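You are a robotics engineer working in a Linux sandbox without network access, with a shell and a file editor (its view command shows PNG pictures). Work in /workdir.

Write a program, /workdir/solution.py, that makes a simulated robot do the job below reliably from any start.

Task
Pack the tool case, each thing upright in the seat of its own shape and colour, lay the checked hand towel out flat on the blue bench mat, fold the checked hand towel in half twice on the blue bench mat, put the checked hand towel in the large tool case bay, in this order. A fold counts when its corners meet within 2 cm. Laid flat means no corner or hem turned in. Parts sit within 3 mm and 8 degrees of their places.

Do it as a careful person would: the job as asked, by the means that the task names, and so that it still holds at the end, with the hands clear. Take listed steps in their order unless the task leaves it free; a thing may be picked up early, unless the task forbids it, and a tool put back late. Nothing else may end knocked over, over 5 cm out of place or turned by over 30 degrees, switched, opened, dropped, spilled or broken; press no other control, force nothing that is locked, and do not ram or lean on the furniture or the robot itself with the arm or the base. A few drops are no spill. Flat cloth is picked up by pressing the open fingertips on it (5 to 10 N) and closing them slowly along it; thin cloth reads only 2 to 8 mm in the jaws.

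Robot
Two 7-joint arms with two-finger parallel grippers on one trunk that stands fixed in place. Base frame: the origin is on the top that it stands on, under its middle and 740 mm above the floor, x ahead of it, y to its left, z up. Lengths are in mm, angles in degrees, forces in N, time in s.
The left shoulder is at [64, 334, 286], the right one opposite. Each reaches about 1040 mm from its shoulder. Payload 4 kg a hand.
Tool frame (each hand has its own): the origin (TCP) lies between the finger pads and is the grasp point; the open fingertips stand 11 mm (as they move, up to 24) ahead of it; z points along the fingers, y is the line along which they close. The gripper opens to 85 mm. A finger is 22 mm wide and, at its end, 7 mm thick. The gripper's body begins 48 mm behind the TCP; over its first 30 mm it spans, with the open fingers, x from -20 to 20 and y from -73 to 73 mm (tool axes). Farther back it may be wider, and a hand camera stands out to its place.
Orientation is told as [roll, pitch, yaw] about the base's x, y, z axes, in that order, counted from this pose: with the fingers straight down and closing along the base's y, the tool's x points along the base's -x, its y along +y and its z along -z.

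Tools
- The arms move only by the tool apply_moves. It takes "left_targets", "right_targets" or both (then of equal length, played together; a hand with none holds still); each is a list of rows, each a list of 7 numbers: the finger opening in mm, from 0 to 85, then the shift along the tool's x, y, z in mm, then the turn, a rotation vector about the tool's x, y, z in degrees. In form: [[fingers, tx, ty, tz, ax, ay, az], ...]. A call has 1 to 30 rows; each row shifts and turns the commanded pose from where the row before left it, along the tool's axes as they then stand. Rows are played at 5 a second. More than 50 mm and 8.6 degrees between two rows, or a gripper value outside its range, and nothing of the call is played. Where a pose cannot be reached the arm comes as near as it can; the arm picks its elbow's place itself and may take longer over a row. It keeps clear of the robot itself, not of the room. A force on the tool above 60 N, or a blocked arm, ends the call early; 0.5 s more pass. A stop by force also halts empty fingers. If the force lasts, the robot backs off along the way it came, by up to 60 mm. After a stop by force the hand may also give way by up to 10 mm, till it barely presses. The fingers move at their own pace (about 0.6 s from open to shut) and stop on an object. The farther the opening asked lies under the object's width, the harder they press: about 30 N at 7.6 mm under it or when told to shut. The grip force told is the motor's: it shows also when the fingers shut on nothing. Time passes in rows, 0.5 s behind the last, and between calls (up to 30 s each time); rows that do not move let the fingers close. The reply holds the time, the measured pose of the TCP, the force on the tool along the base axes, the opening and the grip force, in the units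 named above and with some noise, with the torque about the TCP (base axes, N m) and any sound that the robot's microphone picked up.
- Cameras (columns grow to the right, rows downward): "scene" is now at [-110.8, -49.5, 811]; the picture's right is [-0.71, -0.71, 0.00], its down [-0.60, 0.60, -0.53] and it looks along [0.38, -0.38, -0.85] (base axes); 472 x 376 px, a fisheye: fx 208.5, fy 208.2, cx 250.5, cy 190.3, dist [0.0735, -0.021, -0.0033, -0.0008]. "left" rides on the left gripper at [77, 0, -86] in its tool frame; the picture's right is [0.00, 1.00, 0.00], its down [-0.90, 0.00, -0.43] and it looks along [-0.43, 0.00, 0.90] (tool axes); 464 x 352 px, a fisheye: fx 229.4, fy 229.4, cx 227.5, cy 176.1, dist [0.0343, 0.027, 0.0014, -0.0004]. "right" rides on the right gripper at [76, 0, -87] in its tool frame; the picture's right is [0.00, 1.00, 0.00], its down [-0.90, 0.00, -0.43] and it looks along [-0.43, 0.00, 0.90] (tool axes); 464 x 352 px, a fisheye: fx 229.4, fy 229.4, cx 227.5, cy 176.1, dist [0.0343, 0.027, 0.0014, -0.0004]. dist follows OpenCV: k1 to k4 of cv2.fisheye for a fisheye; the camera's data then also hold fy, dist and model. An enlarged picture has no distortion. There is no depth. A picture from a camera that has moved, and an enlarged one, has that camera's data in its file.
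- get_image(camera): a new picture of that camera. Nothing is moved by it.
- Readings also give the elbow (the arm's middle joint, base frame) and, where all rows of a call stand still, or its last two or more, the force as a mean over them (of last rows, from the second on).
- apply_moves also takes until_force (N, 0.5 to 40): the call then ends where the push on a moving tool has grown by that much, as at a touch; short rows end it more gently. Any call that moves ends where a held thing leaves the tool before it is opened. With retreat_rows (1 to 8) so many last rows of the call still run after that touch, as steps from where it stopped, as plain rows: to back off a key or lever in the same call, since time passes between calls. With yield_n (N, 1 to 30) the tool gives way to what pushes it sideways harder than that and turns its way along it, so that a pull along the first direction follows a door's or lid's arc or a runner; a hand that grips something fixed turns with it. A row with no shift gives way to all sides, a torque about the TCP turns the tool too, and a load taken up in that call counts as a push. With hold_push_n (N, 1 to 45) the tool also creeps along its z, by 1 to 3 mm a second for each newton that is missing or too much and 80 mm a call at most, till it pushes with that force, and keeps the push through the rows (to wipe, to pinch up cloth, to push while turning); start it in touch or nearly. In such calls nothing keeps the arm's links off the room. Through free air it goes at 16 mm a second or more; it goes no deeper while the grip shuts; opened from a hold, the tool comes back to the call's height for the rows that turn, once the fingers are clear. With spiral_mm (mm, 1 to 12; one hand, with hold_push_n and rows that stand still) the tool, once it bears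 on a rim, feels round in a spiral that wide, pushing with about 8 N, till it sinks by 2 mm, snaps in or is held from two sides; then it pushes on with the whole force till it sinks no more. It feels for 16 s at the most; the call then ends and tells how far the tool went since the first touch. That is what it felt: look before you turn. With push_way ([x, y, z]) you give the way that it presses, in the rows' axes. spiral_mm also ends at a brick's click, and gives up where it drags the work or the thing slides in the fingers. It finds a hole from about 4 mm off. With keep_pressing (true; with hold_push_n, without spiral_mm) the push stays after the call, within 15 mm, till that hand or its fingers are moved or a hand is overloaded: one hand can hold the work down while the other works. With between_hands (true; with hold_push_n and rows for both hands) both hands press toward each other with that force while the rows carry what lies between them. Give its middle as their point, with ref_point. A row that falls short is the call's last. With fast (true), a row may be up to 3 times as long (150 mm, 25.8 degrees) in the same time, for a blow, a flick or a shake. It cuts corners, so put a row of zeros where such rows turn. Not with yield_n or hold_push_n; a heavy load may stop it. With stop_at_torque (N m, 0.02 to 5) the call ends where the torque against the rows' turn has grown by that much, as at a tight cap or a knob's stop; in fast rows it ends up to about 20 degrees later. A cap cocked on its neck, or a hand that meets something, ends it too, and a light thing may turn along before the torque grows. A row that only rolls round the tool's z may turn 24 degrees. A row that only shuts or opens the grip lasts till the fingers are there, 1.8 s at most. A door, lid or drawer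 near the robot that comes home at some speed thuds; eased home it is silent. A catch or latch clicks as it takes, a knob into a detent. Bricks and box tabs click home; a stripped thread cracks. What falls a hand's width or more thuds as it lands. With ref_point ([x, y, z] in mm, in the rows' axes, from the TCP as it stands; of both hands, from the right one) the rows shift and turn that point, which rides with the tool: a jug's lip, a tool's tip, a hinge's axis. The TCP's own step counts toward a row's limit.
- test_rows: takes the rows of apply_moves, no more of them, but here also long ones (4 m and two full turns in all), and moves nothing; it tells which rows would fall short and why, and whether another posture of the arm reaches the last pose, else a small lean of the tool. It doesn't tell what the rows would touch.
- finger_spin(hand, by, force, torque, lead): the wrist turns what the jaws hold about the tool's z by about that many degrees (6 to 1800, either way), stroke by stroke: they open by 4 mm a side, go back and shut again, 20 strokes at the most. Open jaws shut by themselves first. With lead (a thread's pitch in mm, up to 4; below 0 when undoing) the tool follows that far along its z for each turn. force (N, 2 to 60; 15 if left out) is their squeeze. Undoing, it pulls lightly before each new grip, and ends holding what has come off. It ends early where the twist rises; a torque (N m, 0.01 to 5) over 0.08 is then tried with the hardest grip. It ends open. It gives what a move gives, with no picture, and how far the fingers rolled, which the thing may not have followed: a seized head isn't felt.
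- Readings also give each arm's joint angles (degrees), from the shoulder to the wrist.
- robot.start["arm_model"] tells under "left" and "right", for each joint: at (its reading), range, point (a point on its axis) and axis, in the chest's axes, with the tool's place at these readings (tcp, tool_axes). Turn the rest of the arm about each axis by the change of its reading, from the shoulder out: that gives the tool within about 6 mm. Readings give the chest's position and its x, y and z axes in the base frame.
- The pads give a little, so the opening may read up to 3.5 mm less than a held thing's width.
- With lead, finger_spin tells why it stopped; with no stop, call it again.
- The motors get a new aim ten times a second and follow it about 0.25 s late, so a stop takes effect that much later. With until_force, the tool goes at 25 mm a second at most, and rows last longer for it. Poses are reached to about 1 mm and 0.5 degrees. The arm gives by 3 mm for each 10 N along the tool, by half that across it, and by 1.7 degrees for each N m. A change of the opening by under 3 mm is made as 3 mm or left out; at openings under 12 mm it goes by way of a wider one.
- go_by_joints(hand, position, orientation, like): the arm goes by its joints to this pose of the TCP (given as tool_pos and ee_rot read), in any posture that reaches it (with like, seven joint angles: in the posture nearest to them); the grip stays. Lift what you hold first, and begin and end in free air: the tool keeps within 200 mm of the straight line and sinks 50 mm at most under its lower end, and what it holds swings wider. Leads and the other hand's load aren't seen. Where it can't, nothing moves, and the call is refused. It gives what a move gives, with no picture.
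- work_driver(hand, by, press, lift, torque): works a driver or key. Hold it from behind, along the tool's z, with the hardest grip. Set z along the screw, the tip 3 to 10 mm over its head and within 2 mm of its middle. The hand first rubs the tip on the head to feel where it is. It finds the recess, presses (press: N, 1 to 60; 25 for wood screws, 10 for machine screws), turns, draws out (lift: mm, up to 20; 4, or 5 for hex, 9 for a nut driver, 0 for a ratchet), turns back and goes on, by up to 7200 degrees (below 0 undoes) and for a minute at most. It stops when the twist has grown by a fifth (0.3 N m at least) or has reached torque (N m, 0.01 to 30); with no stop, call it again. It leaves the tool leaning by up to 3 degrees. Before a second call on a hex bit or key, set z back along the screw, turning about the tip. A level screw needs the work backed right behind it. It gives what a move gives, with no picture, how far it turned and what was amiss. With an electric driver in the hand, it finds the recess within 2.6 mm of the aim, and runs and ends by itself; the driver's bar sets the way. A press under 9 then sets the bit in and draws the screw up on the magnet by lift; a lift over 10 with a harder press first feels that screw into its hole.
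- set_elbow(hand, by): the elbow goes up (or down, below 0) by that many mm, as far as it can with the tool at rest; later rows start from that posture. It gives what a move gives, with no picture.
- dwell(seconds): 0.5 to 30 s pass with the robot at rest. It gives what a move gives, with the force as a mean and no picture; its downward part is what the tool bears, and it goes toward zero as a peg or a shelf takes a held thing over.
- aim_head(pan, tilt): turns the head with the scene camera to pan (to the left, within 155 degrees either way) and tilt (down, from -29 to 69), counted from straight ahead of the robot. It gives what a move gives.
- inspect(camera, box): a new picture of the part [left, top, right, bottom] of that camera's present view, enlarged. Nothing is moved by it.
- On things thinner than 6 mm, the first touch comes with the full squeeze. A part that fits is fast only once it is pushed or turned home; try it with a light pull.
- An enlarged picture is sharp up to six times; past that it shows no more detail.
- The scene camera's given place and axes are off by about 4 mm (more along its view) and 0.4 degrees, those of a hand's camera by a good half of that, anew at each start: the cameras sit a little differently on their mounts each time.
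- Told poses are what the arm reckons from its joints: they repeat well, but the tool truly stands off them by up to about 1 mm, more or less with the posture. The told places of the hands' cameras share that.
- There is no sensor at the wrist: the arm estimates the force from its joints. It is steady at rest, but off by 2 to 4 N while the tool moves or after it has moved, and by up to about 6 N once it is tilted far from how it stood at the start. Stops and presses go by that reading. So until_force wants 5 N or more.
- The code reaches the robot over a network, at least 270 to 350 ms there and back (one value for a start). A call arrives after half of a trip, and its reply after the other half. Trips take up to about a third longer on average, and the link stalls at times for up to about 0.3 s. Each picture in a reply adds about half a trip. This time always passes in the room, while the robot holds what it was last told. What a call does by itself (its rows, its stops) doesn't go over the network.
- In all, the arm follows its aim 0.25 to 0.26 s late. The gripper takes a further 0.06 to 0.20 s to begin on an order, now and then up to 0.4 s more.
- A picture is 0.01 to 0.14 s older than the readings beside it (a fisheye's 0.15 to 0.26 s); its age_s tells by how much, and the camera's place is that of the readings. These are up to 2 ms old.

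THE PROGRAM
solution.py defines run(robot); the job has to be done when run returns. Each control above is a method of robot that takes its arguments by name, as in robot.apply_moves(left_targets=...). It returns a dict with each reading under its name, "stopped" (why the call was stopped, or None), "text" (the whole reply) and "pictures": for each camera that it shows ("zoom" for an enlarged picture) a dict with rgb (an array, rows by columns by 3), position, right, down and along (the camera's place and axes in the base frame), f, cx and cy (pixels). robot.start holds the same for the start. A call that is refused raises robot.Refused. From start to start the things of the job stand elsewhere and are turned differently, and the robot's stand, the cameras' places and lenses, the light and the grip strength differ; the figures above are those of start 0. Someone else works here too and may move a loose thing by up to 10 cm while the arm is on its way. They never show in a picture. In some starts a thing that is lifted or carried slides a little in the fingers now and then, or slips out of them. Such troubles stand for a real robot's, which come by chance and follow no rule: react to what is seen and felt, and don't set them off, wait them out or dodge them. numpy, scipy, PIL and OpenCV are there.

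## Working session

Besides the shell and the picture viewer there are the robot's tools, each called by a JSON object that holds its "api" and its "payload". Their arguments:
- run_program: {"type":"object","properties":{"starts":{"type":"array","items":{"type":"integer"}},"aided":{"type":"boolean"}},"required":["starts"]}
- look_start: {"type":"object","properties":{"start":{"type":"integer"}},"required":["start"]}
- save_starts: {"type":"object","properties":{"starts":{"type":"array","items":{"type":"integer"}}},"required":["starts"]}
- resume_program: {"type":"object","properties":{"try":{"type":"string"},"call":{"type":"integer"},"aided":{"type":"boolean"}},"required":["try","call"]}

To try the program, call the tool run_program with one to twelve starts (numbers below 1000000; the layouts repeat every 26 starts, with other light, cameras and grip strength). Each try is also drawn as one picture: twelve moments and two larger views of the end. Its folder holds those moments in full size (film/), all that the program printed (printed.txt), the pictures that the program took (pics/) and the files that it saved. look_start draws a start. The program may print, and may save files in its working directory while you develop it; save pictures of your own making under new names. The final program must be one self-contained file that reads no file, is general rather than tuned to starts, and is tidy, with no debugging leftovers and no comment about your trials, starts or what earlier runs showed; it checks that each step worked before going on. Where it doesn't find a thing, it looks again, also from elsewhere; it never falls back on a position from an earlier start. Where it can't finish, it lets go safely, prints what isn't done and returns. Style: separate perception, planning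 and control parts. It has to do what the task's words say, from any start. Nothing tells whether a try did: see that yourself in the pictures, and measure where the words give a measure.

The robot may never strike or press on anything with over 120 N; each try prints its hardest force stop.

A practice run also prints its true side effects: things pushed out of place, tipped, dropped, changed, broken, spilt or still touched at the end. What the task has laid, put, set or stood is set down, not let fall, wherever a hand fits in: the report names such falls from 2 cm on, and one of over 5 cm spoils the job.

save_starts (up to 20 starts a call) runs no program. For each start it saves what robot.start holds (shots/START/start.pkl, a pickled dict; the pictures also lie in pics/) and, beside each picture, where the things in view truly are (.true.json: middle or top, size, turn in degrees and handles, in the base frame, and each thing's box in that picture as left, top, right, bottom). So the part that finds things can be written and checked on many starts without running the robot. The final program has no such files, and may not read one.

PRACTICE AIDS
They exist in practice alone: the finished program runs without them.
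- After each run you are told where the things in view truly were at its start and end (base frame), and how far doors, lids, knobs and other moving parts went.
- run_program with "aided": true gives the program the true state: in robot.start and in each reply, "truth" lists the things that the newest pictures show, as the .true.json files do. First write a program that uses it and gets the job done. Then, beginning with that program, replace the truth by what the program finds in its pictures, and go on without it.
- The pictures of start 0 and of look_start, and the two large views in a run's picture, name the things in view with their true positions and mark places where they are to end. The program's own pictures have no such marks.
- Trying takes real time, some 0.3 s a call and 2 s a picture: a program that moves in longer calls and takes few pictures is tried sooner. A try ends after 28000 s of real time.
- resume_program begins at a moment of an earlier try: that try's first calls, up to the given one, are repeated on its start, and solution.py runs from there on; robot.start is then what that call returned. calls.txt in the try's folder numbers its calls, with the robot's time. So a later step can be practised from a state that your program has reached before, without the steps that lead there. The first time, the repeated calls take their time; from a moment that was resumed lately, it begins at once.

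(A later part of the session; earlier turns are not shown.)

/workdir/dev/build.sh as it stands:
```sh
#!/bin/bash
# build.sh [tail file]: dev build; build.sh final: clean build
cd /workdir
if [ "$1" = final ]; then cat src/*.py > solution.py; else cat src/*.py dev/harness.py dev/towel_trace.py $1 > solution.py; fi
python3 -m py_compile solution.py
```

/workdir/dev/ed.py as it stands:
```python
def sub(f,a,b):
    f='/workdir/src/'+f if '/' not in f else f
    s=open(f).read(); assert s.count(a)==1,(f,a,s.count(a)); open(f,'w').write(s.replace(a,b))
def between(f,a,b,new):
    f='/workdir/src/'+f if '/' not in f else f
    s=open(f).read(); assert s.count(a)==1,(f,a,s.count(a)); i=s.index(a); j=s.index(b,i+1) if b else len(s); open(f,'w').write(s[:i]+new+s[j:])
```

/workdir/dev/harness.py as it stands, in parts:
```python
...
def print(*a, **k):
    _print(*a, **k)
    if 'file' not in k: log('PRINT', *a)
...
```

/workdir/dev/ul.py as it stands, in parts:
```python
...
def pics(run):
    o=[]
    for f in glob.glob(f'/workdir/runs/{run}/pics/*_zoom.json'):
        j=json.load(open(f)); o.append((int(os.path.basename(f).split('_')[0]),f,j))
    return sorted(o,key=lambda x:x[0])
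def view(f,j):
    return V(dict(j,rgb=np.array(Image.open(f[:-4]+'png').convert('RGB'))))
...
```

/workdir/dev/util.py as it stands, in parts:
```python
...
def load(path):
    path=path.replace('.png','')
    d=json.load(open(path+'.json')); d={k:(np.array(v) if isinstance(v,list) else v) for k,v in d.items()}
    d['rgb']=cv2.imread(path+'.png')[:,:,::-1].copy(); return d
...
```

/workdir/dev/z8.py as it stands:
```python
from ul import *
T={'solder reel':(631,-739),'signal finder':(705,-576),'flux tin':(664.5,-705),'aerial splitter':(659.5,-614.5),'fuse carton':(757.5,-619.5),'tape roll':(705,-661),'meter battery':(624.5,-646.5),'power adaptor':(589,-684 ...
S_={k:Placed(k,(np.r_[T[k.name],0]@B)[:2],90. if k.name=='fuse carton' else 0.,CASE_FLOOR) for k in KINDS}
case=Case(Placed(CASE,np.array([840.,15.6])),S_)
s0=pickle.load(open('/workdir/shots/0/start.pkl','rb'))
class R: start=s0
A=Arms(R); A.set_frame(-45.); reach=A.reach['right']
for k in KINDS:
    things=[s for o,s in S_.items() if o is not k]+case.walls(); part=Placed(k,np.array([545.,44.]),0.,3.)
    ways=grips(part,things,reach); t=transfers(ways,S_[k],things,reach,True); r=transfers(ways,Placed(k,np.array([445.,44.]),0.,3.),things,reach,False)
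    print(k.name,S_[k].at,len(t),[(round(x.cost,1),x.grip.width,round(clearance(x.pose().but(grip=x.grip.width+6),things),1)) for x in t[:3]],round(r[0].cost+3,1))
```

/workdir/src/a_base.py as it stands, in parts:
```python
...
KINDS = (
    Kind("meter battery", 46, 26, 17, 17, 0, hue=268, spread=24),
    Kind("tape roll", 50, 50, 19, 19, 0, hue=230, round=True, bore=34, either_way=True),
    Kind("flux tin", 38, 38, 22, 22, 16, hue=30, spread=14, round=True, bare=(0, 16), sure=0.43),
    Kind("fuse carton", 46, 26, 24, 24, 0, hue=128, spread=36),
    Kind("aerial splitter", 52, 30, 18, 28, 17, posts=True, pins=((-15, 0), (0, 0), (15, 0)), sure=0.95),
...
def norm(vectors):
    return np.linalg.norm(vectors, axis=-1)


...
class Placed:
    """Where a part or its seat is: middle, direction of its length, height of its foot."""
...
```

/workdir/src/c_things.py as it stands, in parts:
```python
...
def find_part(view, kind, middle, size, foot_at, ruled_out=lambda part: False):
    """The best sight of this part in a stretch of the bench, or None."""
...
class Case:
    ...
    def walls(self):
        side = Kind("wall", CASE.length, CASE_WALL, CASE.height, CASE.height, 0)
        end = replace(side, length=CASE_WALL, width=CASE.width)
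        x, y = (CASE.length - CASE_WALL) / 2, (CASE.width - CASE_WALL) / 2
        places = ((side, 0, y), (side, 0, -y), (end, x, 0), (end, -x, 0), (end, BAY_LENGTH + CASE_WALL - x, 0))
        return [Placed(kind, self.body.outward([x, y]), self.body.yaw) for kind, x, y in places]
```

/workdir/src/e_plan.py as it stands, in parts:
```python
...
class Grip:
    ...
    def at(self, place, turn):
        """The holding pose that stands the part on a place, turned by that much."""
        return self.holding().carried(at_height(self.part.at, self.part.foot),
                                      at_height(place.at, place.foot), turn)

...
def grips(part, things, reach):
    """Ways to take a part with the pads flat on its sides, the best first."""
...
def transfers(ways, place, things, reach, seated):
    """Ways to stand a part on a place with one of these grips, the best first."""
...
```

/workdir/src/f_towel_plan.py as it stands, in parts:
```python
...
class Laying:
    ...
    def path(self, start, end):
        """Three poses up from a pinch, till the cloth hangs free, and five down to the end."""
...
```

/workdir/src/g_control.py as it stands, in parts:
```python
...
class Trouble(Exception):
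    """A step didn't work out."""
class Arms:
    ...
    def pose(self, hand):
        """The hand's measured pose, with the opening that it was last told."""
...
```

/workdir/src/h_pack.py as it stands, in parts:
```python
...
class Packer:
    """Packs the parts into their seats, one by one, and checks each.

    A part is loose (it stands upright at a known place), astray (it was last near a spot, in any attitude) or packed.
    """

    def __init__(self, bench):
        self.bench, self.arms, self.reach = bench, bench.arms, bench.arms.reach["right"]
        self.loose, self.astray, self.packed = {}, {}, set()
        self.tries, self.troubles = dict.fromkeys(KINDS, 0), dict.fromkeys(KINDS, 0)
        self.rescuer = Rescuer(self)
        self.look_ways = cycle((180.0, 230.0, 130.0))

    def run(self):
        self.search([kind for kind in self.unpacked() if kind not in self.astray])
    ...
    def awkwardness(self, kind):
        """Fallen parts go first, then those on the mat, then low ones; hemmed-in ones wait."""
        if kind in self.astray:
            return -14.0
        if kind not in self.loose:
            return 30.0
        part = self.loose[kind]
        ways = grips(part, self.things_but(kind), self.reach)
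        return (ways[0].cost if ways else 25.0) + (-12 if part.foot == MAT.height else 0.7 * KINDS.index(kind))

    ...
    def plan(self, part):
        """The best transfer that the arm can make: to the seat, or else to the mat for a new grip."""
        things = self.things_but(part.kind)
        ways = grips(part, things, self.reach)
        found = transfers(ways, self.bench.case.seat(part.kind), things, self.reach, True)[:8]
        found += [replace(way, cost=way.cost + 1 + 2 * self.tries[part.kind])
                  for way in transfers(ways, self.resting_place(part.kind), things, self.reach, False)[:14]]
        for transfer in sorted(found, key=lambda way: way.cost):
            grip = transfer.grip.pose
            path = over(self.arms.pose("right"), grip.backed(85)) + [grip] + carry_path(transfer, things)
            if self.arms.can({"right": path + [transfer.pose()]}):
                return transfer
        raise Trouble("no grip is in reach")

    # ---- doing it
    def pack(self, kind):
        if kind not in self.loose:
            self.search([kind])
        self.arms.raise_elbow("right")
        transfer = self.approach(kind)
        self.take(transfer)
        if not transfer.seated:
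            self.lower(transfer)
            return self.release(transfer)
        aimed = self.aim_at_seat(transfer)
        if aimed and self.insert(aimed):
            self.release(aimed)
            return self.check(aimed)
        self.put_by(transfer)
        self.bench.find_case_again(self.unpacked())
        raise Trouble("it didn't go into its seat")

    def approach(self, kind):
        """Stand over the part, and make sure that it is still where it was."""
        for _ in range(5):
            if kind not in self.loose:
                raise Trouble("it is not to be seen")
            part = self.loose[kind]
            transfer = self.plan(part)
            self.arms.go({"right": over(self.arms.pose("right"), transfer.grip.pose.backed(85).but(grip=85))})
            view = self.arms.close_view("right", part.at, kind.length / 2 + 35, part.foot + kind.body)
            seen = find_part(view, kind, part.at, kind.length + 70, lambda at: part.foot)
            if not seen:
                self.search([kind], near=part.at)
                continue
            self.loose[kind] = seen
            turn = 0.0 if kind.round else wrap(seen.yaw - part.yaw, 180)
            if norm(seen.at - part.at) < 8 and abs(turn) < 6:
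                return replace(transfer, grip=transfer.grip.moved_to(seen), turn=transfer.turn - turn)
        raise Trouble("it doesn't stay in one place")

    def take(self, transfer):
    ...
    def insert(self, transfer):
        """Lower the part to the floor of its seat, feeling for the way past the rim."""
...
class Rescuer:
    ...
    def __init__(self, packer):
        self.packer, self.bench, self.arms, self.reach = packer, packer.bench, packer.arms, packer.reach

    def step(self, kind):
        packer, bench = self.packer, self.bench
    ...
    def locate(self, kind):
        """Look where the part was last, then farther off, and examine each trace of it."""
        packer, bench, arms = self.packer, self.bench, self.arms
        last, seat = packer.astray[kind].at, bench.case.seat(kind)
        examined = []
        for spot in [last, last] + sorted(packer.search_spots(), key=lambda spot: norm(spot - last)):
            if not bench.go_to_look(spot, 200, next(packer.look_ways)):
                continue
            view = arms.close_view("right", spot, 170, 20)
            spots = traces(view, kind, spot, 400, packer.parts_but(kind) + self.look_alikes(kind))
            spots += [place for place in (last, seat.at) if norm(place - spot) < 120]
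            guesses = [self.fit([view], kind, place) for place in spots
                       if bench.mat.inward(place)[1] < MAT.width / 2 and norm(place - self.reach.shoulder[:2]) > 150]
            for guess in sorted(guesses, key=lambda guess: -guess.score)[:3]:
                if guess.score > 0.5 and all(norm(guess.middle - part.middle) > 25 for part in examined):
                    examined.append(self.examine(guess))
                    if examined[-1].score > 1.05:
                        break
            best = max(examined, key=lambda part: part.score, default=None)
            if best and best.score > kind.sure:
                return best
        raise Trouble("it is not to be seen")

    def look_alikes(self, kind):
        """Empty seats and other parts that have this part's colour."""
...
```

```bash
cd /workdir && python3 - <<'E'
import sys; sys.path.insert(0,'dev')
from ed import *
sub('h_pack.py','''    A part is loose (it stands upright at a known place), astray (it was last near a spot, in any attitude) or packed.
    """
''','''    A part is loose (it stands upright at a known place), astray (it was last near a spot, in any attitude) or packed.
    One that can't be gripped for now waits till the others are out of its way.
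    """
''')
sub('h_pack.py','''        self.loose, self.astray, self.packed = {}, {}, set()
''','''        self.loose, self.astray, self.packed, self.waiting = {}, {}, set(), set()
''')
sub('h_pack.py','''        if kind not in self.loose:
            return 30.0
        part = self.loose[kind]
''','''        if kind not in self.loose or kind in self.waiting:
            return 30.0 + 30 * (kind in self.waiting)
        part = self.loose[kind]
''')
sub('h_pack.py','''        """The best transfer that the arm can make: to the seat, or else to the mat for a new grip."""''',
'''        """The best transfer that the arm can make: to the seat, or else to the mat for a new grip; or None."""''')
sub('h_pack.py','''                return transfer
        raise Trouble("no grip is in reach")
''','''                return transfer
        return None
''')
sub('h_pack.py','''        transfer = self.approach(kind)
        self.take(transfer)
''','''        transfer = self.approach(kind)
        if not transfer:
            return self.defer(kind)
        self.take(transfer)
''')
sub('h_pack.py','''    def approach(self, kind):
        """Stand over the part, and make sure that it is still where it was."""
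''','''    def defer(self, kind):
        if kind in self.waiting:
            raise Trouble("no grip is in reach")
        self.waiting.add(kind)

    def approach(self, kind):
        """Stand over the part, and make sure that it is still where it was; None if there is no grip on it."""
''')
sub('h_pack.py','''            transfer = self.plan(part)
''','''            transfer = self.plan(part)
            if not transfer:
                return None
''')
E
ls shots | tr '\n' ' '; ls shots/4/pics; python3 - <<'E'
import json,glob
for f in glob.glob('/workdir/shots/4/pics/*.true.json'):
    j=json.load(open(f)); print(f); print(str(j)[:1800])
E
sed -n 1,40p runs/124_start316/calls.txt | cut -c1-200; cat src/e_righting.py
```

```text
0 1 10 1014 1040 11 118 12 13 14 15 16 17 18 19 2 20 21 22 23 24 25 26 27 3 4 40 41 5 52 6 66 7 8 9 92 000_left.json
000_left.png
000_left.true.json
000_right.json
000_right.png
000_right.true.json
000_scene.json
000_scene.png
000_scene.true.json
/workdir/shots/4/pics/000_scene.true.json
{'time_s': 0.0, 'things': [{'name': 'solder reel', 'centre': [238.0, -555.0, 15.0], 'size': [28.0, 28.0, 30.0], 'yaw': 25.0, 'tilt': 0, 'foot_top_z': [0.0, 30.0]}, {'name': 'signal finder', 'centre': [226.0, -458.0, 17.0], 'size': [82.0, 52.0, 34.0], 'yaw': 139.0, 'tilt': 0, 'foot_top_z': [0.0, 34.0], 'box': [290, 238, 303, 257]}, {'name': 'flux tin', 'centre': [379.0, -594.0, 11.0], 'size': [38.0, 38.0, 22.0], 'yaw': 162.0, 'tilt': 0, 'foot_top_z': [0.0, 22.0], 'box': [294, 211, 303, 218]}, {'name': 'aerial splitter', 'centre': [161.0, -483.0, 14.0], 'size': [52.0, 30.0, 28.0], 'yaw': 138.0, 'tilt': 0, 'foot_top_z': [0.0, 28.0]}, {'name': 'fuse carton', 'centre': [413.0, -667.0, 12.0], 'size': [26.0, 46.0, 24.0], 'yaw': 30.0, 'tilt': 0, 'foot_top_z': [0.0,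 24.0], 'box': [302, 200, 309, 210]}, {'name': 'tape roll', 'centre': [446.0, -738.0, 10.0], 'size': [50.0, 50.0, 19.0], 'yaw': -50.0, 'tilt': 0, 'foot_top_z': [0.0, 19.0], 'box': [305, 193, 315, 201]}, {'name': 'meter battery', 'centre': [519.0, -757.0, 9.0], 'size': [46.0, 26.0, 17.0], 'yaw': 53.0, 'tilt': 0, 'foot_top_z': [0.0, 17.0]}, {'name': 'power adaptor', 'centre': [572.0, -847.0, 23.0], 'size': [68.0, 40.0, 46.0], 'yaw': 123.0, 'tilt': 0, 'foot_top_z': [0.0, 46.0], 'box': [305, 172, 315, 184]}, {'name': 'checked hand towel', 'centre': [736.0, -211.0, 25.0], 'corners': [[869.0, -234.0, 63.0], [779.0, -145.0, 30.0], [607.0, -192.0, 2.0], [693.0, -298.0, 6.0]], 'top_z': 97.0, 'own_corners': [[736.0, -271.0, 1.0], [607.0, -192.0, 2.0], [699.0, -164.0, 23.0], [861.0, -225.0, 52.0]], 'lies_open': 0.21, 'box': [189, 178, 221, 217]}, {'name': 'blue bench mat', 'top': [332.0, -269.0, 3.0], 'size': [456.0, 336.0], 'yaw': -45.0}, {'name': 'large tool case bay', 'top': [552.0, -530.0, 5.0], 'size': [172.0, 240.0], 'yaw'
/workdir/shots/4/pics/000_right.true.json
{'time_s': 0.0, 'things': [{'name': 'solder reel', 'centre': [238.0, -555.0, 15.0], 'size': [28.0, 28.0, 30.0], 'yaw': 25.0, 'tilt': 0, 'foot_top_z': [0.0, 30.0], 'box': [347, 134, 369, 154]}, {'name': 'signal finder', 'centre': [226.0, -458.0, 17.0], 'size': [82.0, 52.0, 34.0], 'yaw': 139.0, 'tilt': 0, 'foot_top_z': [0.0, 34.0], 'box': [375, 112, 425, 166]}, {'name': 'flux tin', 'centre': [379.0, -594.0, 11.0], 'size': [38.0, 38.0, 22.0], 'yaw': 162.0, 'tilt': 0, 'foot_top_z': [0.0, 22.0], 'box': [314, 201, 335, 219]}, {'name': 'aerial splitter', 'centre': [161.0, -483.0, 14.0], 'size': [52.0, 30.0, 28.0], 'yaw': 138.0, 'tilt': 0, 'foot_top_z': [0.0, 28.0], 'box': [379, 85, 414, 122]}, {'name': 'fuse carton', 'centre':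 [413.0, -667.0, 12.0], 'size': [26.0, 46.0, 24.0], 'yaw': 30.0, 'tilt': 0, 'foot_top_z': [0.0, 24.0], 'box': [271, 215, 301, 240]}, {'name': 'tape roll', 'centre': [446.0, -738.0, 10.0], 'size': [50.0, 50.0, 19.0], 'yaw': -50.0, 'tilt': 0, 'foot_top_z': [0.0, 19.0], 'box': [237, 228, 262, 252]}, {'name': 'meter battery', 'centre': [519.0, -757.0, 9.0], 'size': [46.0, 26.0, 17.0], 'yaw': 53.0, 'tilt': 0, 'foot_top_z': [0.0, 17.0], 'box': [228, 255, 251, 274]}, {'name': 'power adaptor', 'centre': [572.0, -847.0, 23.0], 'size': [68.0, 40.0, 46.0], 'yaw': 123.0, 'tilt': 0, 'foot_top_z': [0.0, 46.0], 'box': [182, 267, 216, 295]}, {'name': 'checked hand towel', 'centre': [736.0, -211.0, 25.0], 'corners': [[869.0, -234.0, 63.0], [779.0, -145.0, 30.0], [607.0, -192.0, 2.0], [693.0, -298.0, 6.0]], 'top_z': 97.0, 'own_corners': [[736.0, -271.0, 1.0], [607.0, -192.0, 2.0], [699.0, -164.0, 23.0], [861.0, -225.0, 52.0]], 'lies_open': 0.21, 'box': [404, 265, 423, 322]}, {'name': 'blue bench mat', 'top': [332.0, -269.0, 3.0], 'size': [456.0, 336.0], 'yaw': -45.0}, {'na
/workdir/shots/4/pics/000_left.true.json
{'time_s': 0.0, 'things': [{'name': 'solder reel', 'centre': [238.0, -555.0, 15.0], 'size': [28.0, 28.0, 30.0], 'yaw': 25.0, 'tilt': 0, 'foot_top_z': [0.0, 30.0], 'box': [-22, -17, -14, -4]}, {'name': 'signal finder', 'centre': [226.0, -458.0, 17.0], 'size': [82.0, 52.0, 34.0], 'yaw': 139.0, 'tilt': 0, 'foot_top_z': [0.0, 34.0], 'box': [-27, -72, 43, 10]}, {'name': 'flux tin', 'centre': [379.0, -594.0, 11.0], 'size': [38.0, 38.0, 22.0], 'yaw': 162.0, 'tilt': 0, 'foot_top_z': [0.0, 22.0], 'box': [-43, 48, -16, 80]}, {'name': 'aerial splitter', 'centre': [161.0, -483.0, 14.0], 'size': [52.0, 30.0, 28.0], 'yaw': 138.0, 'tilt': 0, 'foot_top_z': [0.0, 28.0]}, {'name': 'fuse carton', 'centre':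 [413.0, -667.0, 12.0], 'size': [26.0, 46.0, 24.0], 'yaw': 30.0, 'tilt': 0, 'foot_top_z': [0.0, 24.0], 'box': [-51, 71, -32, 102]}, {'name': 'tape roll', 'centre': [446.0, -738.0, 10.0], 'size': [50.0, 50.0, 19.0], 'yaw': -50.0, 'tilt': 0, 'foot_top_z': [0.0, 19.0], 'box': [-53, 98, -44, 118]}, {'name': 'meter battery', 'centre': [519.0, -757.0, 9.0], 'size': [46.0, 26.0, 17.0], 'yaw': 53.0, 'tilt': 0, 'foot_top_z': [0.0, 17.0], 'box': [-56, 126, -42, 148]}, {'name': 'power adaptor', 'centre': [572.0, -847.0, 23.0], 'size': [68.0, 40.0, 46.0], 'yaw': 123.0, 'tilt': 0, 'foot_top_z': [0.0, 46.0], 'box': [-56, 148, -49, 171]}, {'name': 'checked hand towel', 'centre': [736.0, -211.0, 25.0], 'corners': [[869.0, -234.0, 63.0], [779.0, -145.0, 30.0], [607.0, -192.0, 2.0], [693.0, -298.0, 6.0]], 'top_z': 97.0, 'own_corners': [[736.0, -271.0, 1.0], [607.0, -192.0, 2.0], [699.0, -164.0, 23.0], [861.0, -225.0, 52.0]], 'lies_open': 0.21, 'box': [116, 169, 201, 302]}, {'name': 'blue bench mat', 'top': [332.0, -269.0, 3.0], 'size': [456.0, 336.0], 'yaw': -45.0}, {'name': 'large tool case bay', 'top': 
1 1.2 s dwell
2 1.6 s get_image
3 6.9 s apply_moves
4 7.3 s test_rows
5 14.0 s apply_moves
6 15.4 s dwell
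7 15.7 s get_image
8 18.3 s dwell
9 18.6 s inspect
10 19.8 s test_rows
11 22.0 s apply_moves
12 23.4 s dwell
13 23.8 s inspect
14 24.6 s test_rows
15 27.7 s apply_moves
16 29.1 s dwell
17 29.4 s inspect
18 30.2 s test_rows
19 31.7 s apply_moves
20 33.0 s dwell
21 33.5 s inspect
22 34.2 s test_rows
23 37.2 s apply_moves
24 38.5 s dwell
25 38.9 s inspect
26 40.0 s test_rows
27 43.3 s apply_moves
28 44.7 s dwell
29 45.1 s inspect
30 46.8 s test_rows
31 48.8 s apply_moves
32 50.1 s dwell
33 50.5 s inspect
34 52.4 s test_rows
35 54.9 s apply_moves
36 56.3 s dwell
37 56.6 s inspect
38 58.5 s test_rows
39 60.3 s apply_moves
40 61.7 s dwell


# =============================================================================
# Planning: getting a fallen part back on its foot
# =============================================================================

@dataclass(eq=False)
class Righting:
    """A grip on a tumbled part, and the pose that sets it down in a better attitude."""
    pick: Pose
    width: float
    put: Pose
    after: Tumbled
    cost: float


def floor_gap(pose, floors):
    """How far the fingertips stay above what they stand over."""
    tips = pose.at + np.vstack(hand_solids(pose.grip)[:4:2]) @ pose.axes().T
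    below = [np.where(floor.beyond(tips[:, :2]) < 2, floor.kind.height, 0.0) for floor in floors]
    return (tips[:, 2] - np.max(below, 0)).min()


def closing_ways(part):
    """The fairly level directions along which the fingers can close on a part, in its own axes, with its width."""
    kind, up = part.kind, part.axes[2]
    if kind.round:
        ways = [(at_height(unit(heading(up[:2]) + turn), 0), kind.width) for turn in range(0, 360, 30)]
    else:
        ways = [(sign * np.eye(3)[i], width) for i, width in enumerate((kind.length, kind.width)) for sign in (-1, 1)]
    if not kind.posts:
        ways += [(sign * np.eye(3)[2], kind.body) for sign in (-1, 1)]
    return [(way, width) for way, width in ways if width <= 70 and abs(up @ way) < 0.65]


def picks(part, things, floors, reach):
    """Open poses at a tumbled part, each with the width between the fingers and a cost."""
    points, normals, _ = skin(part.kind)
    for way, width in closing_ways(part):
        across, face = part.axes @ way, normals @ way > 0.9 * norm(normals)
        down = across * across[2] - [0, 0, 1]
        for lean in (0, -18, 18, -36, 36, -45, 45, -54, 54):
            fingers = Rotation.from_rotvec(lean * across, degrees=True).apply(down / norm(down))
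            axes = np.column_stack([np.cross(across, fingers), across, fingers])
            x, _, z = (points[face] @ part.axes.T @ axes).T
            for side, less in product((0, -7, 7), (0, 4, 8, 12)):
                pose = reach.unwound(Pose.by_axes(part.middle + axes @ [side, 0, 8 - tip_reach(width)], axes, width))
                back = less + min(floor_gap(pose, floors) - 1.5, 0) / fingers[2]
                pose = pose.backed(back)
                held = norm(normals[face])[(np.abs(x - side) < 11) & (z < 8 - back)].sum()
                cost = arm_cost(reach, pose) + (norm(pose.lean) / 45) ** 2 + abs(side) / 7 + 4 * tight(held, 300) ** 2
                if held < 70 or cost == np.inf:
                    continue
                for play in (7.0, 4.0):
                    pose = pose.but(grip=min(85.0, width + 2 * play))
                    gap = min(clearance(pose.backed(away), things) for away in (0, 25))
                    if gap >= 3.0:
                        break
                if gap >= 1.0:
                    yield pose, width, cost + 4 * tight(min(gap, play), 6) ** 2


def rests(part, pick, spot):
    """The steady attitudes in which a part can be set on a spot from this grip, with level jaws."""
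    across, fingers = (part.axes.T @ pick.axes())[:, 1:].T
    if not part.kind.round:
        ups = [sign * axis for axis in np.eye(3) for sign in (-1, 1) if abs(axis @ across) < 0.5]
    elif abs(across[2]) < 0.5:
        ups = [sign * axis for axis in (np.eye(3)[2], np.cross(across, np.eye(3)[2])) for sign in (-1, 1)]
    else:
        ups = [-fingers]
    for up in ups:
        if up @ fingers < -0.5:
            axes = np.array([np.cross(across, up), across, up])
            yield Tumbled(part.kind, at_height(spot.at, spot.foot - (creases(part.kind)[0] @ up).min()), axes)


def work_left(part):
    """What it still takes to get a part upright from a steady attitude; tall ones may topple, too."""
    turns = round(part.tilt() / 90)
    ungrippable = part.kind.length > 70 and abs(part.axes[2, 1]) > 0.5
    return 10 * (turns + 1.5 * ungrippable) + part.middle[2] / 10


def rightings(part, spot, things, floors, reach):
    """Ways to bring a tumbled part to a free spot, and as near to upright as one grip allows; the best first."""
    def put_pose(pick, after):
        turn = after.axes @ part.axes.T
        return reach.unwound(Pose.by_axes(after.middle + turn @ (pick.at - part.middle), turn @ pick.axes(), pick.grip))

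    rough = []
    for pick, width, cost in picks(part, things, floors, reach):
        for after in rests(part, pick, spot):
            put = put_pose(pick.but(grip=width), after)
            if floor_gap(put, floors) >= 1.5 and clearance(put, []) >= 0:
                rough.append(Righting(pick, width, put, after, cost + (norm(put.lean) / 45) ** 2 + work_left(after)))
    found = []
    inward = unit(heading(reach.shoulder[:2] - spot.at))
    for way in sorted(rough, key=lambda way: way.cost)[:40]:
        for turn in range(0, 360, 30):
            after = replace(way.after, axes=about_z(turn) @ way.after.axes)
            put = put_pose(way.pick.but(grip=way.width - 10), after)
            cost = way.cost + arm_cost(reach, put) + abs(put.psi - way.pick.psi) / 200
            cost += 3 * max(0, after.axes[:2, 2] @ inward)
            if cost < np.inf and clearance(put.but(grip=way.width + 10), things) >= 0:
                found.append(replace(way, put=put, after=after, cost=cost))
    return sorted(found, key=lambda way: way.cost)


def righting_path(part, way, things):
    """From the grip straight up, over to the spot while the part turns, and down to just above it."""
    line = part.middle[:2] + np.outer(np.linspace(0, 1, 20), way.after.middle[:2] - part.middle[:2])
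    below = [thing.foot + thing.kind.height for thing in things if thing.beyond(line).min() < 130]
    height = max(below + [MAT.height]) + 8 + np.hypot(part.kind.length, part.kind.height) / 2
    return [way.pick.but(grip=way.put.grip).shifted(z=max(height - part.middle[2], 10)),
            way.put.shifted(z=height - way.after.middle[2]), way.put.shifted(z=10)]


def shoving(part, things, toward, reach):
    """For a part that leaves no room for the fingers: the closed hand on its top, and a shift that frees it."""
    points = part.points()

    def room(shift):
        gaps = [min(thing.beyond(points[:, :2] + share * shift).min() for thing in things) for share in (0.3, 1.0)]
        return min(gaps[0], 8) + min(gaps[1], 25) + shift @ unit(heading(toward - part.middle[:2])) / 15

    poses = [reach.eased(reach.unwound(Pose.by_tips(part.middle[:2], points[:, 2].max() + 4, psi)))
             for psi in np.arange(0.0, 360.0, 30.0)]
    return (min(poses, key=lambda pose: arm_cost(reach, pose) - min(clearance(pose, things), 10)),
            max(35 * unit(np.arange(0.0, 360.0, 30.0)), key=room))
```

```bash
cd /workdir && python3 - <<'E'
import sys; sys.path.insert(0,'dev')
from ed import *
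sub('h_pack.py','''            if best and best.score > kind.sure:
                return best
''','''            if best and best.score > kind.sure:
                return best
            if len(examined) > 5:
                break
''')
sub('h_pack.py','''        self.packer, self.bench, self.arms, self.reach = packer, packer.bench, packer.arms, packer.reach

    def step''','''        self.packer, self.bench, self.arms, self.reach = packer, packer.bench, packer.arms, packer.reach

    def step''')
sub('h_pack.py','''            if len(examined) > 5:
                break
''','''            if len(examined) > 5:
                break
        packer.troubles[kind] += 1
''')
E
dev/build.sh final; cat dev/lib.py | head -30; cat > dev/z9.py <<'E'
exec(open('/workdir/dev/z8.py').read().split("for k in KINDS:")[0])
import json
for lay in range(26):
    T_={}
    for f in glob.glob(f'/workdir/shots/{lay}/pics/*.true.json'):
        for t in json.load(open(f))['things']: T_[t['name']]=t
    P={}
    for k in KINDS:
        t=T_.get(k.name)
        if not t: continue
        yaw=t['yaw']+45+(90 if k.name=='fuse carton' else 0)
        P[k]=Placed(k,(np.r_[t['centre'][:2],0]@B)[:2],yaw,t['foot_top_z'][0])
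    near=[k for k in P if norm(P[k].at-reach.shoulder[:2])<235]
    for k in near:
        o=[]
        for others in ([p for q,p in P.items() if q is not k],[]):
            things=others+case.walls()
            ways=grips(P[k],things,reach); t=transfers(ways,S_[k],things+[s for q,s in S_.items() if q is not k],reach,True); r=transfers(ways,Placed(k,np.array([445.,44.]),0.,3.),things,reach,False)
            o.append((len(ways),round(ways[0].cost,1) if ways else None,np.round(ways[0].pose.lean).tolist() if ways else None,round(ways[0].pose.psi) if ways else None,len(t),len(r)))
        print(lay,k.name,P[k].at.round(),round(norm(P[k].at-reach.shoulder[:2])),o)
E
cd dev && time python3 z9.py; grep -n "test_rows" ../runs/124_start316/calls.txt | sed -n 8,60p | cut -d: -f1 | tr '\n' ' '
```

```text
import sys,pickle,glob,json,time,numpy as np,cv2
sys.path.insert(0,'/workdir/dev'); from util import B,load; from mont import mont
exec(''.join(open(f).read() for f in sorted(glob.glob('/workdir/src/*.py'))))
cv2.setNumThreads(1)
np.set_printoptions(precision=2,suppress=True,linewidth=200)
def V(p): return View(p,np.array(p['position'])@B,B.T@np.array([p['right'],p['down'],p['along']]).T)
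def truth(T,k):
    t=T[k.name]; return np.r_[(np.array(t['centre'])@B)[:2],t['yaw']+45+(90 if k.name=='fuse carton' else 0)]
def u8(a): return np.clip(a,0,255).astype(np.uint8)[:,:,::-1].copy()
def LV(f):
    d=pickle.load(open(f,'rb')); d['view']=View(d['picture'],d['position'],d['axes'],d['solids']); return d
def TR(d,name):
    t=d['truth'].get(name); F=d['frame']
    if not t: return None
    if 'own_corners' in t: return np.array(t['own_corners'])@F
    return np.r_[np.array(t['centre'])@F,t['yaw']-heading(F[:2,0])+(90 if name=='fuse carton' else 0),t['tilt']]
0 solder reel [ 439. -186.] 163 [(50, np.float64(0.4), [-20.0, 0.0], 180, 20, 189), (50, np.float64(0.4), [-20.0, 0.0], 180, 20, 189)]
1 solder reel [ 434. -175.] 159 [(52, np.float64(0.5), [-20.0, 0.0], 180, 20, 189), (52, np.float64(0.5), [-20.0, 0.0], 180, 20, 189)]
2 flux tin [ 412. -154.] 141 [(39, np.float64(1.1), [-31.0, -8.0], 195, 19, 185), (40, np.float64(1.1), [-31.0, -8.0], 195, 19, 185)]
2 solder reel [ 493. -172.] 218 [(83, np.float64(0.1), [-10.0, 0.0], 180, 19, 192), (89, np.float64(0.1), [-10.0, 0.0], 180, 19, 192)]
3 solder reel [ 414. -170.] 139 [(42, np.float64(1.1), [-31.0, -8.0], 195, 13, 185), (42, np.float64(1.1), [-31.0, -8.0], 195, 13, 185)]
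4 aerial splitter [ 455. -228.] 183 [(5, np.float64(1.3), [-20.0, -1.0], 183, 3, 5), (8, np.float64(0.5), [-20.0, -1.0], 183, 3, 8)]
4 signal finder [ 484. -164.] 209 [(3, np.float64(0.4), [-10.0, -1.0], 184, 3, 4), (3, np.float64(0.3), [-10.0, -1.0], 184, 3, 4)]
5 solder reel [ 480. -220.] 206 [(73, np.float64(0.4), [-10.0, 3.0], 165, 18, 192), (83, np.float64(0.4), [-10.0, 3.0], 165, 18, 192)]
6 signal finder [ 419. -197.] 143 [(2, np.float64(1.2), [-30.0, 10.0], 161, 2, 2), (2, np.float64(1.2), [-30.0, 10.0], 161, 2, 2)]
7 signal finder [ 433. -194.] 157 [(5, np.float64(1.6), [-9.0, 31.0], 107, 2, 7), (5, np.float64(1.6), [-9.0, 31.0], 107, 2, 7)]
8 solder reel [ 449. -180.] 173 [(55, np.float64(0.4), [-20.0, 0.0], 180, 23, 190), (55, np.float64(0.4), [-20.0, 0.0], 180, 23, 190)]
9 signal finder [ 511. -195.] 235 [(12, np.float64(1.1), [0.0, 20.0], 90, 6, 10), (12, np.float64(1.1), [0.0, 20.0], 90, 6, 10)]
10 solder reel [ 448. -160.] 175 [(57, np.float64(0.5), [-19.0, -5.0], 195, 24, 190), (57, np.float64(0.5), [-19.0, -5.0], 195, 24, 190)]
11 solder reel [ 393. -170.] 119 [(30, np.float64(1.1), [-31.0, -8.0], 195, 10, 182), (30, np.float64(1.1), [-31.0, -8.0], 195, 10, 182)]
12 solder reel [ 501. -187.] 225 [(75, np.float64(0.1), [-10.0, 0.0], 180, 22, 191), (93, np.float64(0.1), [-10.0, 0.0], 180, 22, 191)]
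13 solder reel [ 433. -168.] 158 [(50, np.float64(0.5), [-19.0, -5.0], 195, 20, 189), (50, np.float64(0.5), [-19.0, -5.0], 195, 20, 189)]
14 flux tin [ 467. -152.] 195 [(67, np.float64(0.5), [-14.0, -14.0], 225, 26, 191), (72, np.float64(0.5), [-19.0, -5.0], 195, 19, 192)]
14 fuse carton [ 475. -206.] 200 [(9, np.float64(0.6), [-19.0, 4.0], 167, 0, 10), (9, np.float64(0.5), [-19.0, 4.0], 167, 0, 10)]
14 aerial splitter [ 380. -200.] 104 [(7, np.float64(1.9), [-26.0, -18.0], 215, 2, 5), (7, np.float64(1.9), [-26.0, -18.0], 215, 2, 5)]
14 solder reel [ 195. -188.] 81 [(9, np.float64(2.7), [32.0, 0.0], 360, 1, 53), (15, np.float64(2.7), [32.0, 0.0], 360, 1, 67)]
14 signal finder [ 106. -198.] 170 [(2, np.float64(0.5), [20.0, -4.0], 349, 2, 2), (2, np.float64(0.5), [20.0, -4.0], 349, 2, 2)]
15 solder reel [ 461. -170.] 186 [(52, np.float64(0.5), [-20.0, 0.0], 180, 23, 191), (63, np.float64(0.5), [-20.0, 0.0], 180, 23, 191)]
16 solder reel [ 438. -188.] 162 [(40, np.float64(0.5), [-20.0, 0.0], 180, 20, 189), (49, np.float64(0.5), [-20.0, 0.0], 180, 20, 189)]
17 solder reel [ 431. -206.] 156 [(34, np.float64(0.6), [-20.0, 0.0], 180, 25, 188), (50, np.float64(0.6), [-20.0, 0.0], 180, 21, 189)]
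17 signal finder [ 498. -197.] 222 [(10, np.float64(1.3), [-2.0, -32.0], 266, 5, 8), (10, np.float64(1.3), [-2.0, -32.0], 266, 5, 8)]
18 flux tin [ 497. -200.] 221 [(88, np.float64(0.1), [-10.0, 0.0], 180, 30, 191), (89, np.float64(0.1), [-10.0, 0.0], 180, 30, 191)]
18 solder reel [ 432. -228.] 161 [(49, np.float64(0.5), [-19.0, 5.0], 165, 21, 189), (49, np.float64(0.5), [-19.0, 5.0], 165, 21, 189)]
19 solder reel [ 461. -216.] 187 [(46, np.float64(0.5), [-19.0, 5.0], 165, 22, 190), (62, np.float64(0.5), [-19.0, 5.0], 165, 22, 191)]
20 signal finder [ 439. -183.] 163 [(4, np.float64(1.2), [-16.0, 28.0], 119, 2, 5), (4, np.float64(1.2), [-16.0, 28.0], 119, 2, 5)]
21 signal finder [ 423. -190.] 147 [(4, np.float64(1.2), [-19.0, -26.0], 233, 2, 2), (4, np.float64(1.2), [-19.0, -26.0], 233, 2, 2)]
22 flux tin [ 479. -184.] 204 [(75, np.float64(0.4), [-20.0, 0.0], 180, 22, 192), (79, np.float64(0.4), [-20.0, 0.0], 180, 22, 192)]
22 solder reel [ 378. -152.] 110 [(28, np.float64(1.1), [-31.0, -8.0], 195, 10, 180), (28, np.float64(1.1), [-31.0, -8.0], 195, 10, 180)]
23 solder reel [ 417. -173.] 142 [(44, np.float64(1.1), [-32.0, 0.0], 180, 13, 185), (44, np.float64(1.1), [-32.0, 0.0], 180, 13, 185)]
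24 solder reel [ 425. -187.] 149 [(45, np.float64(1.0), [-20.0, 0.0], 180, 14, 186), (45, np.float64(1.0), [-20.0, 0.0], 180, 14, 186)]
25 aerial splitter [ 407. -212.] 133 [(6, np.float64(1.2), [-30.0, -11.0], 201, 2, 5), (6, np.float64(1.2), [-30.0, -11.0], 201, 2, 5)]
25 solder reel [ 501. -190.] 225 [(78, np.float64(0.1), [-10.0, 0.0], 180, 22, 191), (91, np.float64(0.1), [-10.0, 0.0], 180, 22, 191)]
34 38 42 62 79 96 115 145 166 170 174 178 183 188 199 203 208 213 218 223 229 233 237 241 246 251 255 260 264 268 272 277 282 288 292 297 302 306 311 315 320 325 330 336 340 344 349 354 358 362 366 371 376 
real	0m37.187s
user	0m36.069s
sys	0m0.207s
```

```bash
cd /workdir && sed -n 28,200p runs/124_start316/calls.txt | awk '{printf "%s:%s ", $1, substr($4,1,7)}'; echo; ls runs/124_start316/pics | grep png | head -50 | tr '\n' ' '; cat dev/up.py; grep -l "no grip" runs/*/printed.txt
```

```text
28:dwell 29:inspect 30:test_ro 31:apply_m 32:dwell 33:inspect 34:test_ro 35:apply_m 36:dwell 37:inspect 38:test_ro 39:apply_m 40:dwell 41:inspect 42:test_ro 43:apply_m 44:dwell 45:inspect 46:apply_m 47:apply_m 48:apply_m 49:apply_m 50:apply_m 51:apply_m 52:dwell 53:inspect 54:apply_m 55:apply_m 56:apply_m 57:apply_m 58:apply_m 59:apply_m 60:dwell 61:inspect 62:test_ro 63:apply_m 64:dwell 65:inspect 66:apply_m 67:apply_m 68:apply_m 69:apply_m 70:dwell 71:inspect 72:apply_m 73:apply_m 74:apply_m 75:apply_m 76:apply_m 77:dwell 78:inspect 79:test_ro 80:apply_m 81:dwell 82:inspect 83:apply_m 84:apply_m 85:apply_m 86:apply_m 87:dwell 88:inspect 89:apply_m 90:apply_m 91:apply_m 92:apply_m 93:apply_m 94:dwell 95:inspect 96:test_ro 97:apply_m 98:dwell 99:inspect 100:apply_m 101:apply_m 102:apply_m 103:apply_m 104:dwell 105:inspect 106:apply_m 107:apply_m 108:apply_m 109:apply_m 110:apply_m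 111:apply_m 112:apply_m 113:dwell 114:inspect 115:test_ro 116:apply_m 117:dwell 118:inspect 119:apply_m 120:apply_m 121:apply_m 122:apply_m 123:dwell 124:inspect 125:apply_m 126:apply_m 127:apply_m 128:apply_m 129:apply_m 130:apply_m 131:apply_m 132:apply_m 133:apply_m 134:apply_m 135:apply_m 136:apply_m 137:apply_m 138:apply_m 139:apply_m 140:apply_m 141:apply_m 142:apply_m 143:dwell 144:inspect 145:test_ro 146:apply_m 147:dwell 148:inspect 149:apply_m 150:apply_m 151:apply_m 152:apply_m 153:dwell 154:inspect 155:apply_m 156:apply_m 157:apply_m 158:apply_m 159:apply_m 160:apply_m 161:apply_m 162:dwell 163:inspect 164:apply_m 165:apply_m 166:test_ro 167:apply_m 168:dwell 169:inspect 170:test_ro 171:apply_m 172:dwell 173:inspect 174:test_ro 175:apply_m 176:dwell 177:inspect 178:test_ro 179:apply_m 180:set_elb 181:dwell 182:inspect 183:test_ro 184:apply_m 185:set_elb 186:dwell 187:inspect 188:test_ro 189:apply_m 190:apply_m 191:apply_m 192:apply_m 193:apply_m 194:apply_m 195:apply_m 196:apply_m 197:apply_m 198:apply_m 199:test_ro 200:apply_m 
000_left.png 000_right.png 000_scene.png 002_scene.png 009_right.png 011_zoom.png 016_zoom.png 021_zoom.png 026_zoom.png 031_zoom.png 036_zoom.png 041_zoom.png 046_zoom.png 051_zoom.png 056_zoom.png 066_zoom.png 076_zoom.png 081_zoom.png 089_zoom.png 097_zoom.png 1001_zoom.png 1007_zoom.png 1011_zoom.png 1016_zoom.png 1021_zoom.png 1026_zoom.png 102_zoom.png 1030_zoom.png 1034_zoom.png 1039_zoom.png 1043_zoom.png 1048_zoom.png 1052_zoom.png 1056_zoom.png 1061_zoom.png 1066_zoom.png 1070_zoom.png 1075_zoom.png 1079_zoom.png 1083_zoom.png 1088_zoom.png 1093_zoom.png 1099_zoom.png 1104_zoom.png 1108_zoom.png 110_zoom.png 1113_zoom.png 1118_zoom.png 1122_zoom.png 1126_zoom.png from ul import *
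run,lo,hi,cols,size,st=sys.argv[1],*map(int,sys.argv[2:7]); ims=[]
for n,f,j in [p for p in pics(run) if lo<=p[0]<=hi][::st]:
    im=cv2.resize(cv2.imread(f[:-4]+'png'),(size,size),interpolation=cv2.INTER_AREA); p=np.array(j['position'])@B
    cv2.putText(im,f'{n} {p[0]:.0f},{p[1]:.0f},{p[2]:.0f}',(2,12),0,.42,(0,0,255),1); ims.append(im)
while len(ims)%cols: ims.append(ims[0]*0)
cv2.imwrite('/workdir/view/a.png',np.vstack([np.hstack(ims[i:i+cols]) for i in range(0,len(ims),cols)]))
runs/018_start0/printed.txt
runs/019_start4/printed.txt
runs/019_start8/printed.txt
runs/116_start1/printed.txt
runs/116_start10/printed.txt
runs/116_start14/printed.txt
runs/116_start22/printed.txt
runs/116_start25/printed.txt
runs/124_start316/printed.txt
```

```bash
cd /workdir/dev && cat > z10.py <<'E'
exec(open('/workdir/dev/z8.py').read().split("for k in KINDS:")[0])
K={k.name:k for k in KINDS}
P={}
for n,f,j in pics('124_start316'):
    if 40<=n<=56:
        v=view(f,j); print(n,v.position.round())
        for name in('aerial splitter','signal finder'):
            p=find_part(v,K[name],v.position[:2]+(77,0),340,lambda at:0.)
            if p:
                print('  ',name,p.at.round(),round(p.yaw),round(p.score,2))
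                if name not in P or p.score>P[name].score: P[name]=p
for name,p in P.items():
    things=[q for q in P.values() if q is not p]+case.walls()+[s for q,s in S_.items() if q.name not in P]
    ways=grips(p,things,reach); t=transfers(ways,S_[p.kind],things,reach,True); r=transfers(ways,Placed(p.kind,np.array([545.,44.]),0.,3.),things,reach,False)
    print(name,[(round(w.cost,1),np.round(w.pose.lean).tolist(),round(w.pose.psi)) for w in ways],len(t),len(r))
E
python3 z10.py; python3 up.py 124_start316 36 250 8 200 1
```

```text
41 [ 844. -189.  286.]
46 [ 680. -188.  287.]
51 [ 515. -188.  287.]
   aerial splitter [ 498. -163.] 4 0.68
   signal finder [ 484. -165.] 4 0.75
56 [ 914. -244.  203.]
aerial splitter [] 0 0
signal finder [] 0 0
```

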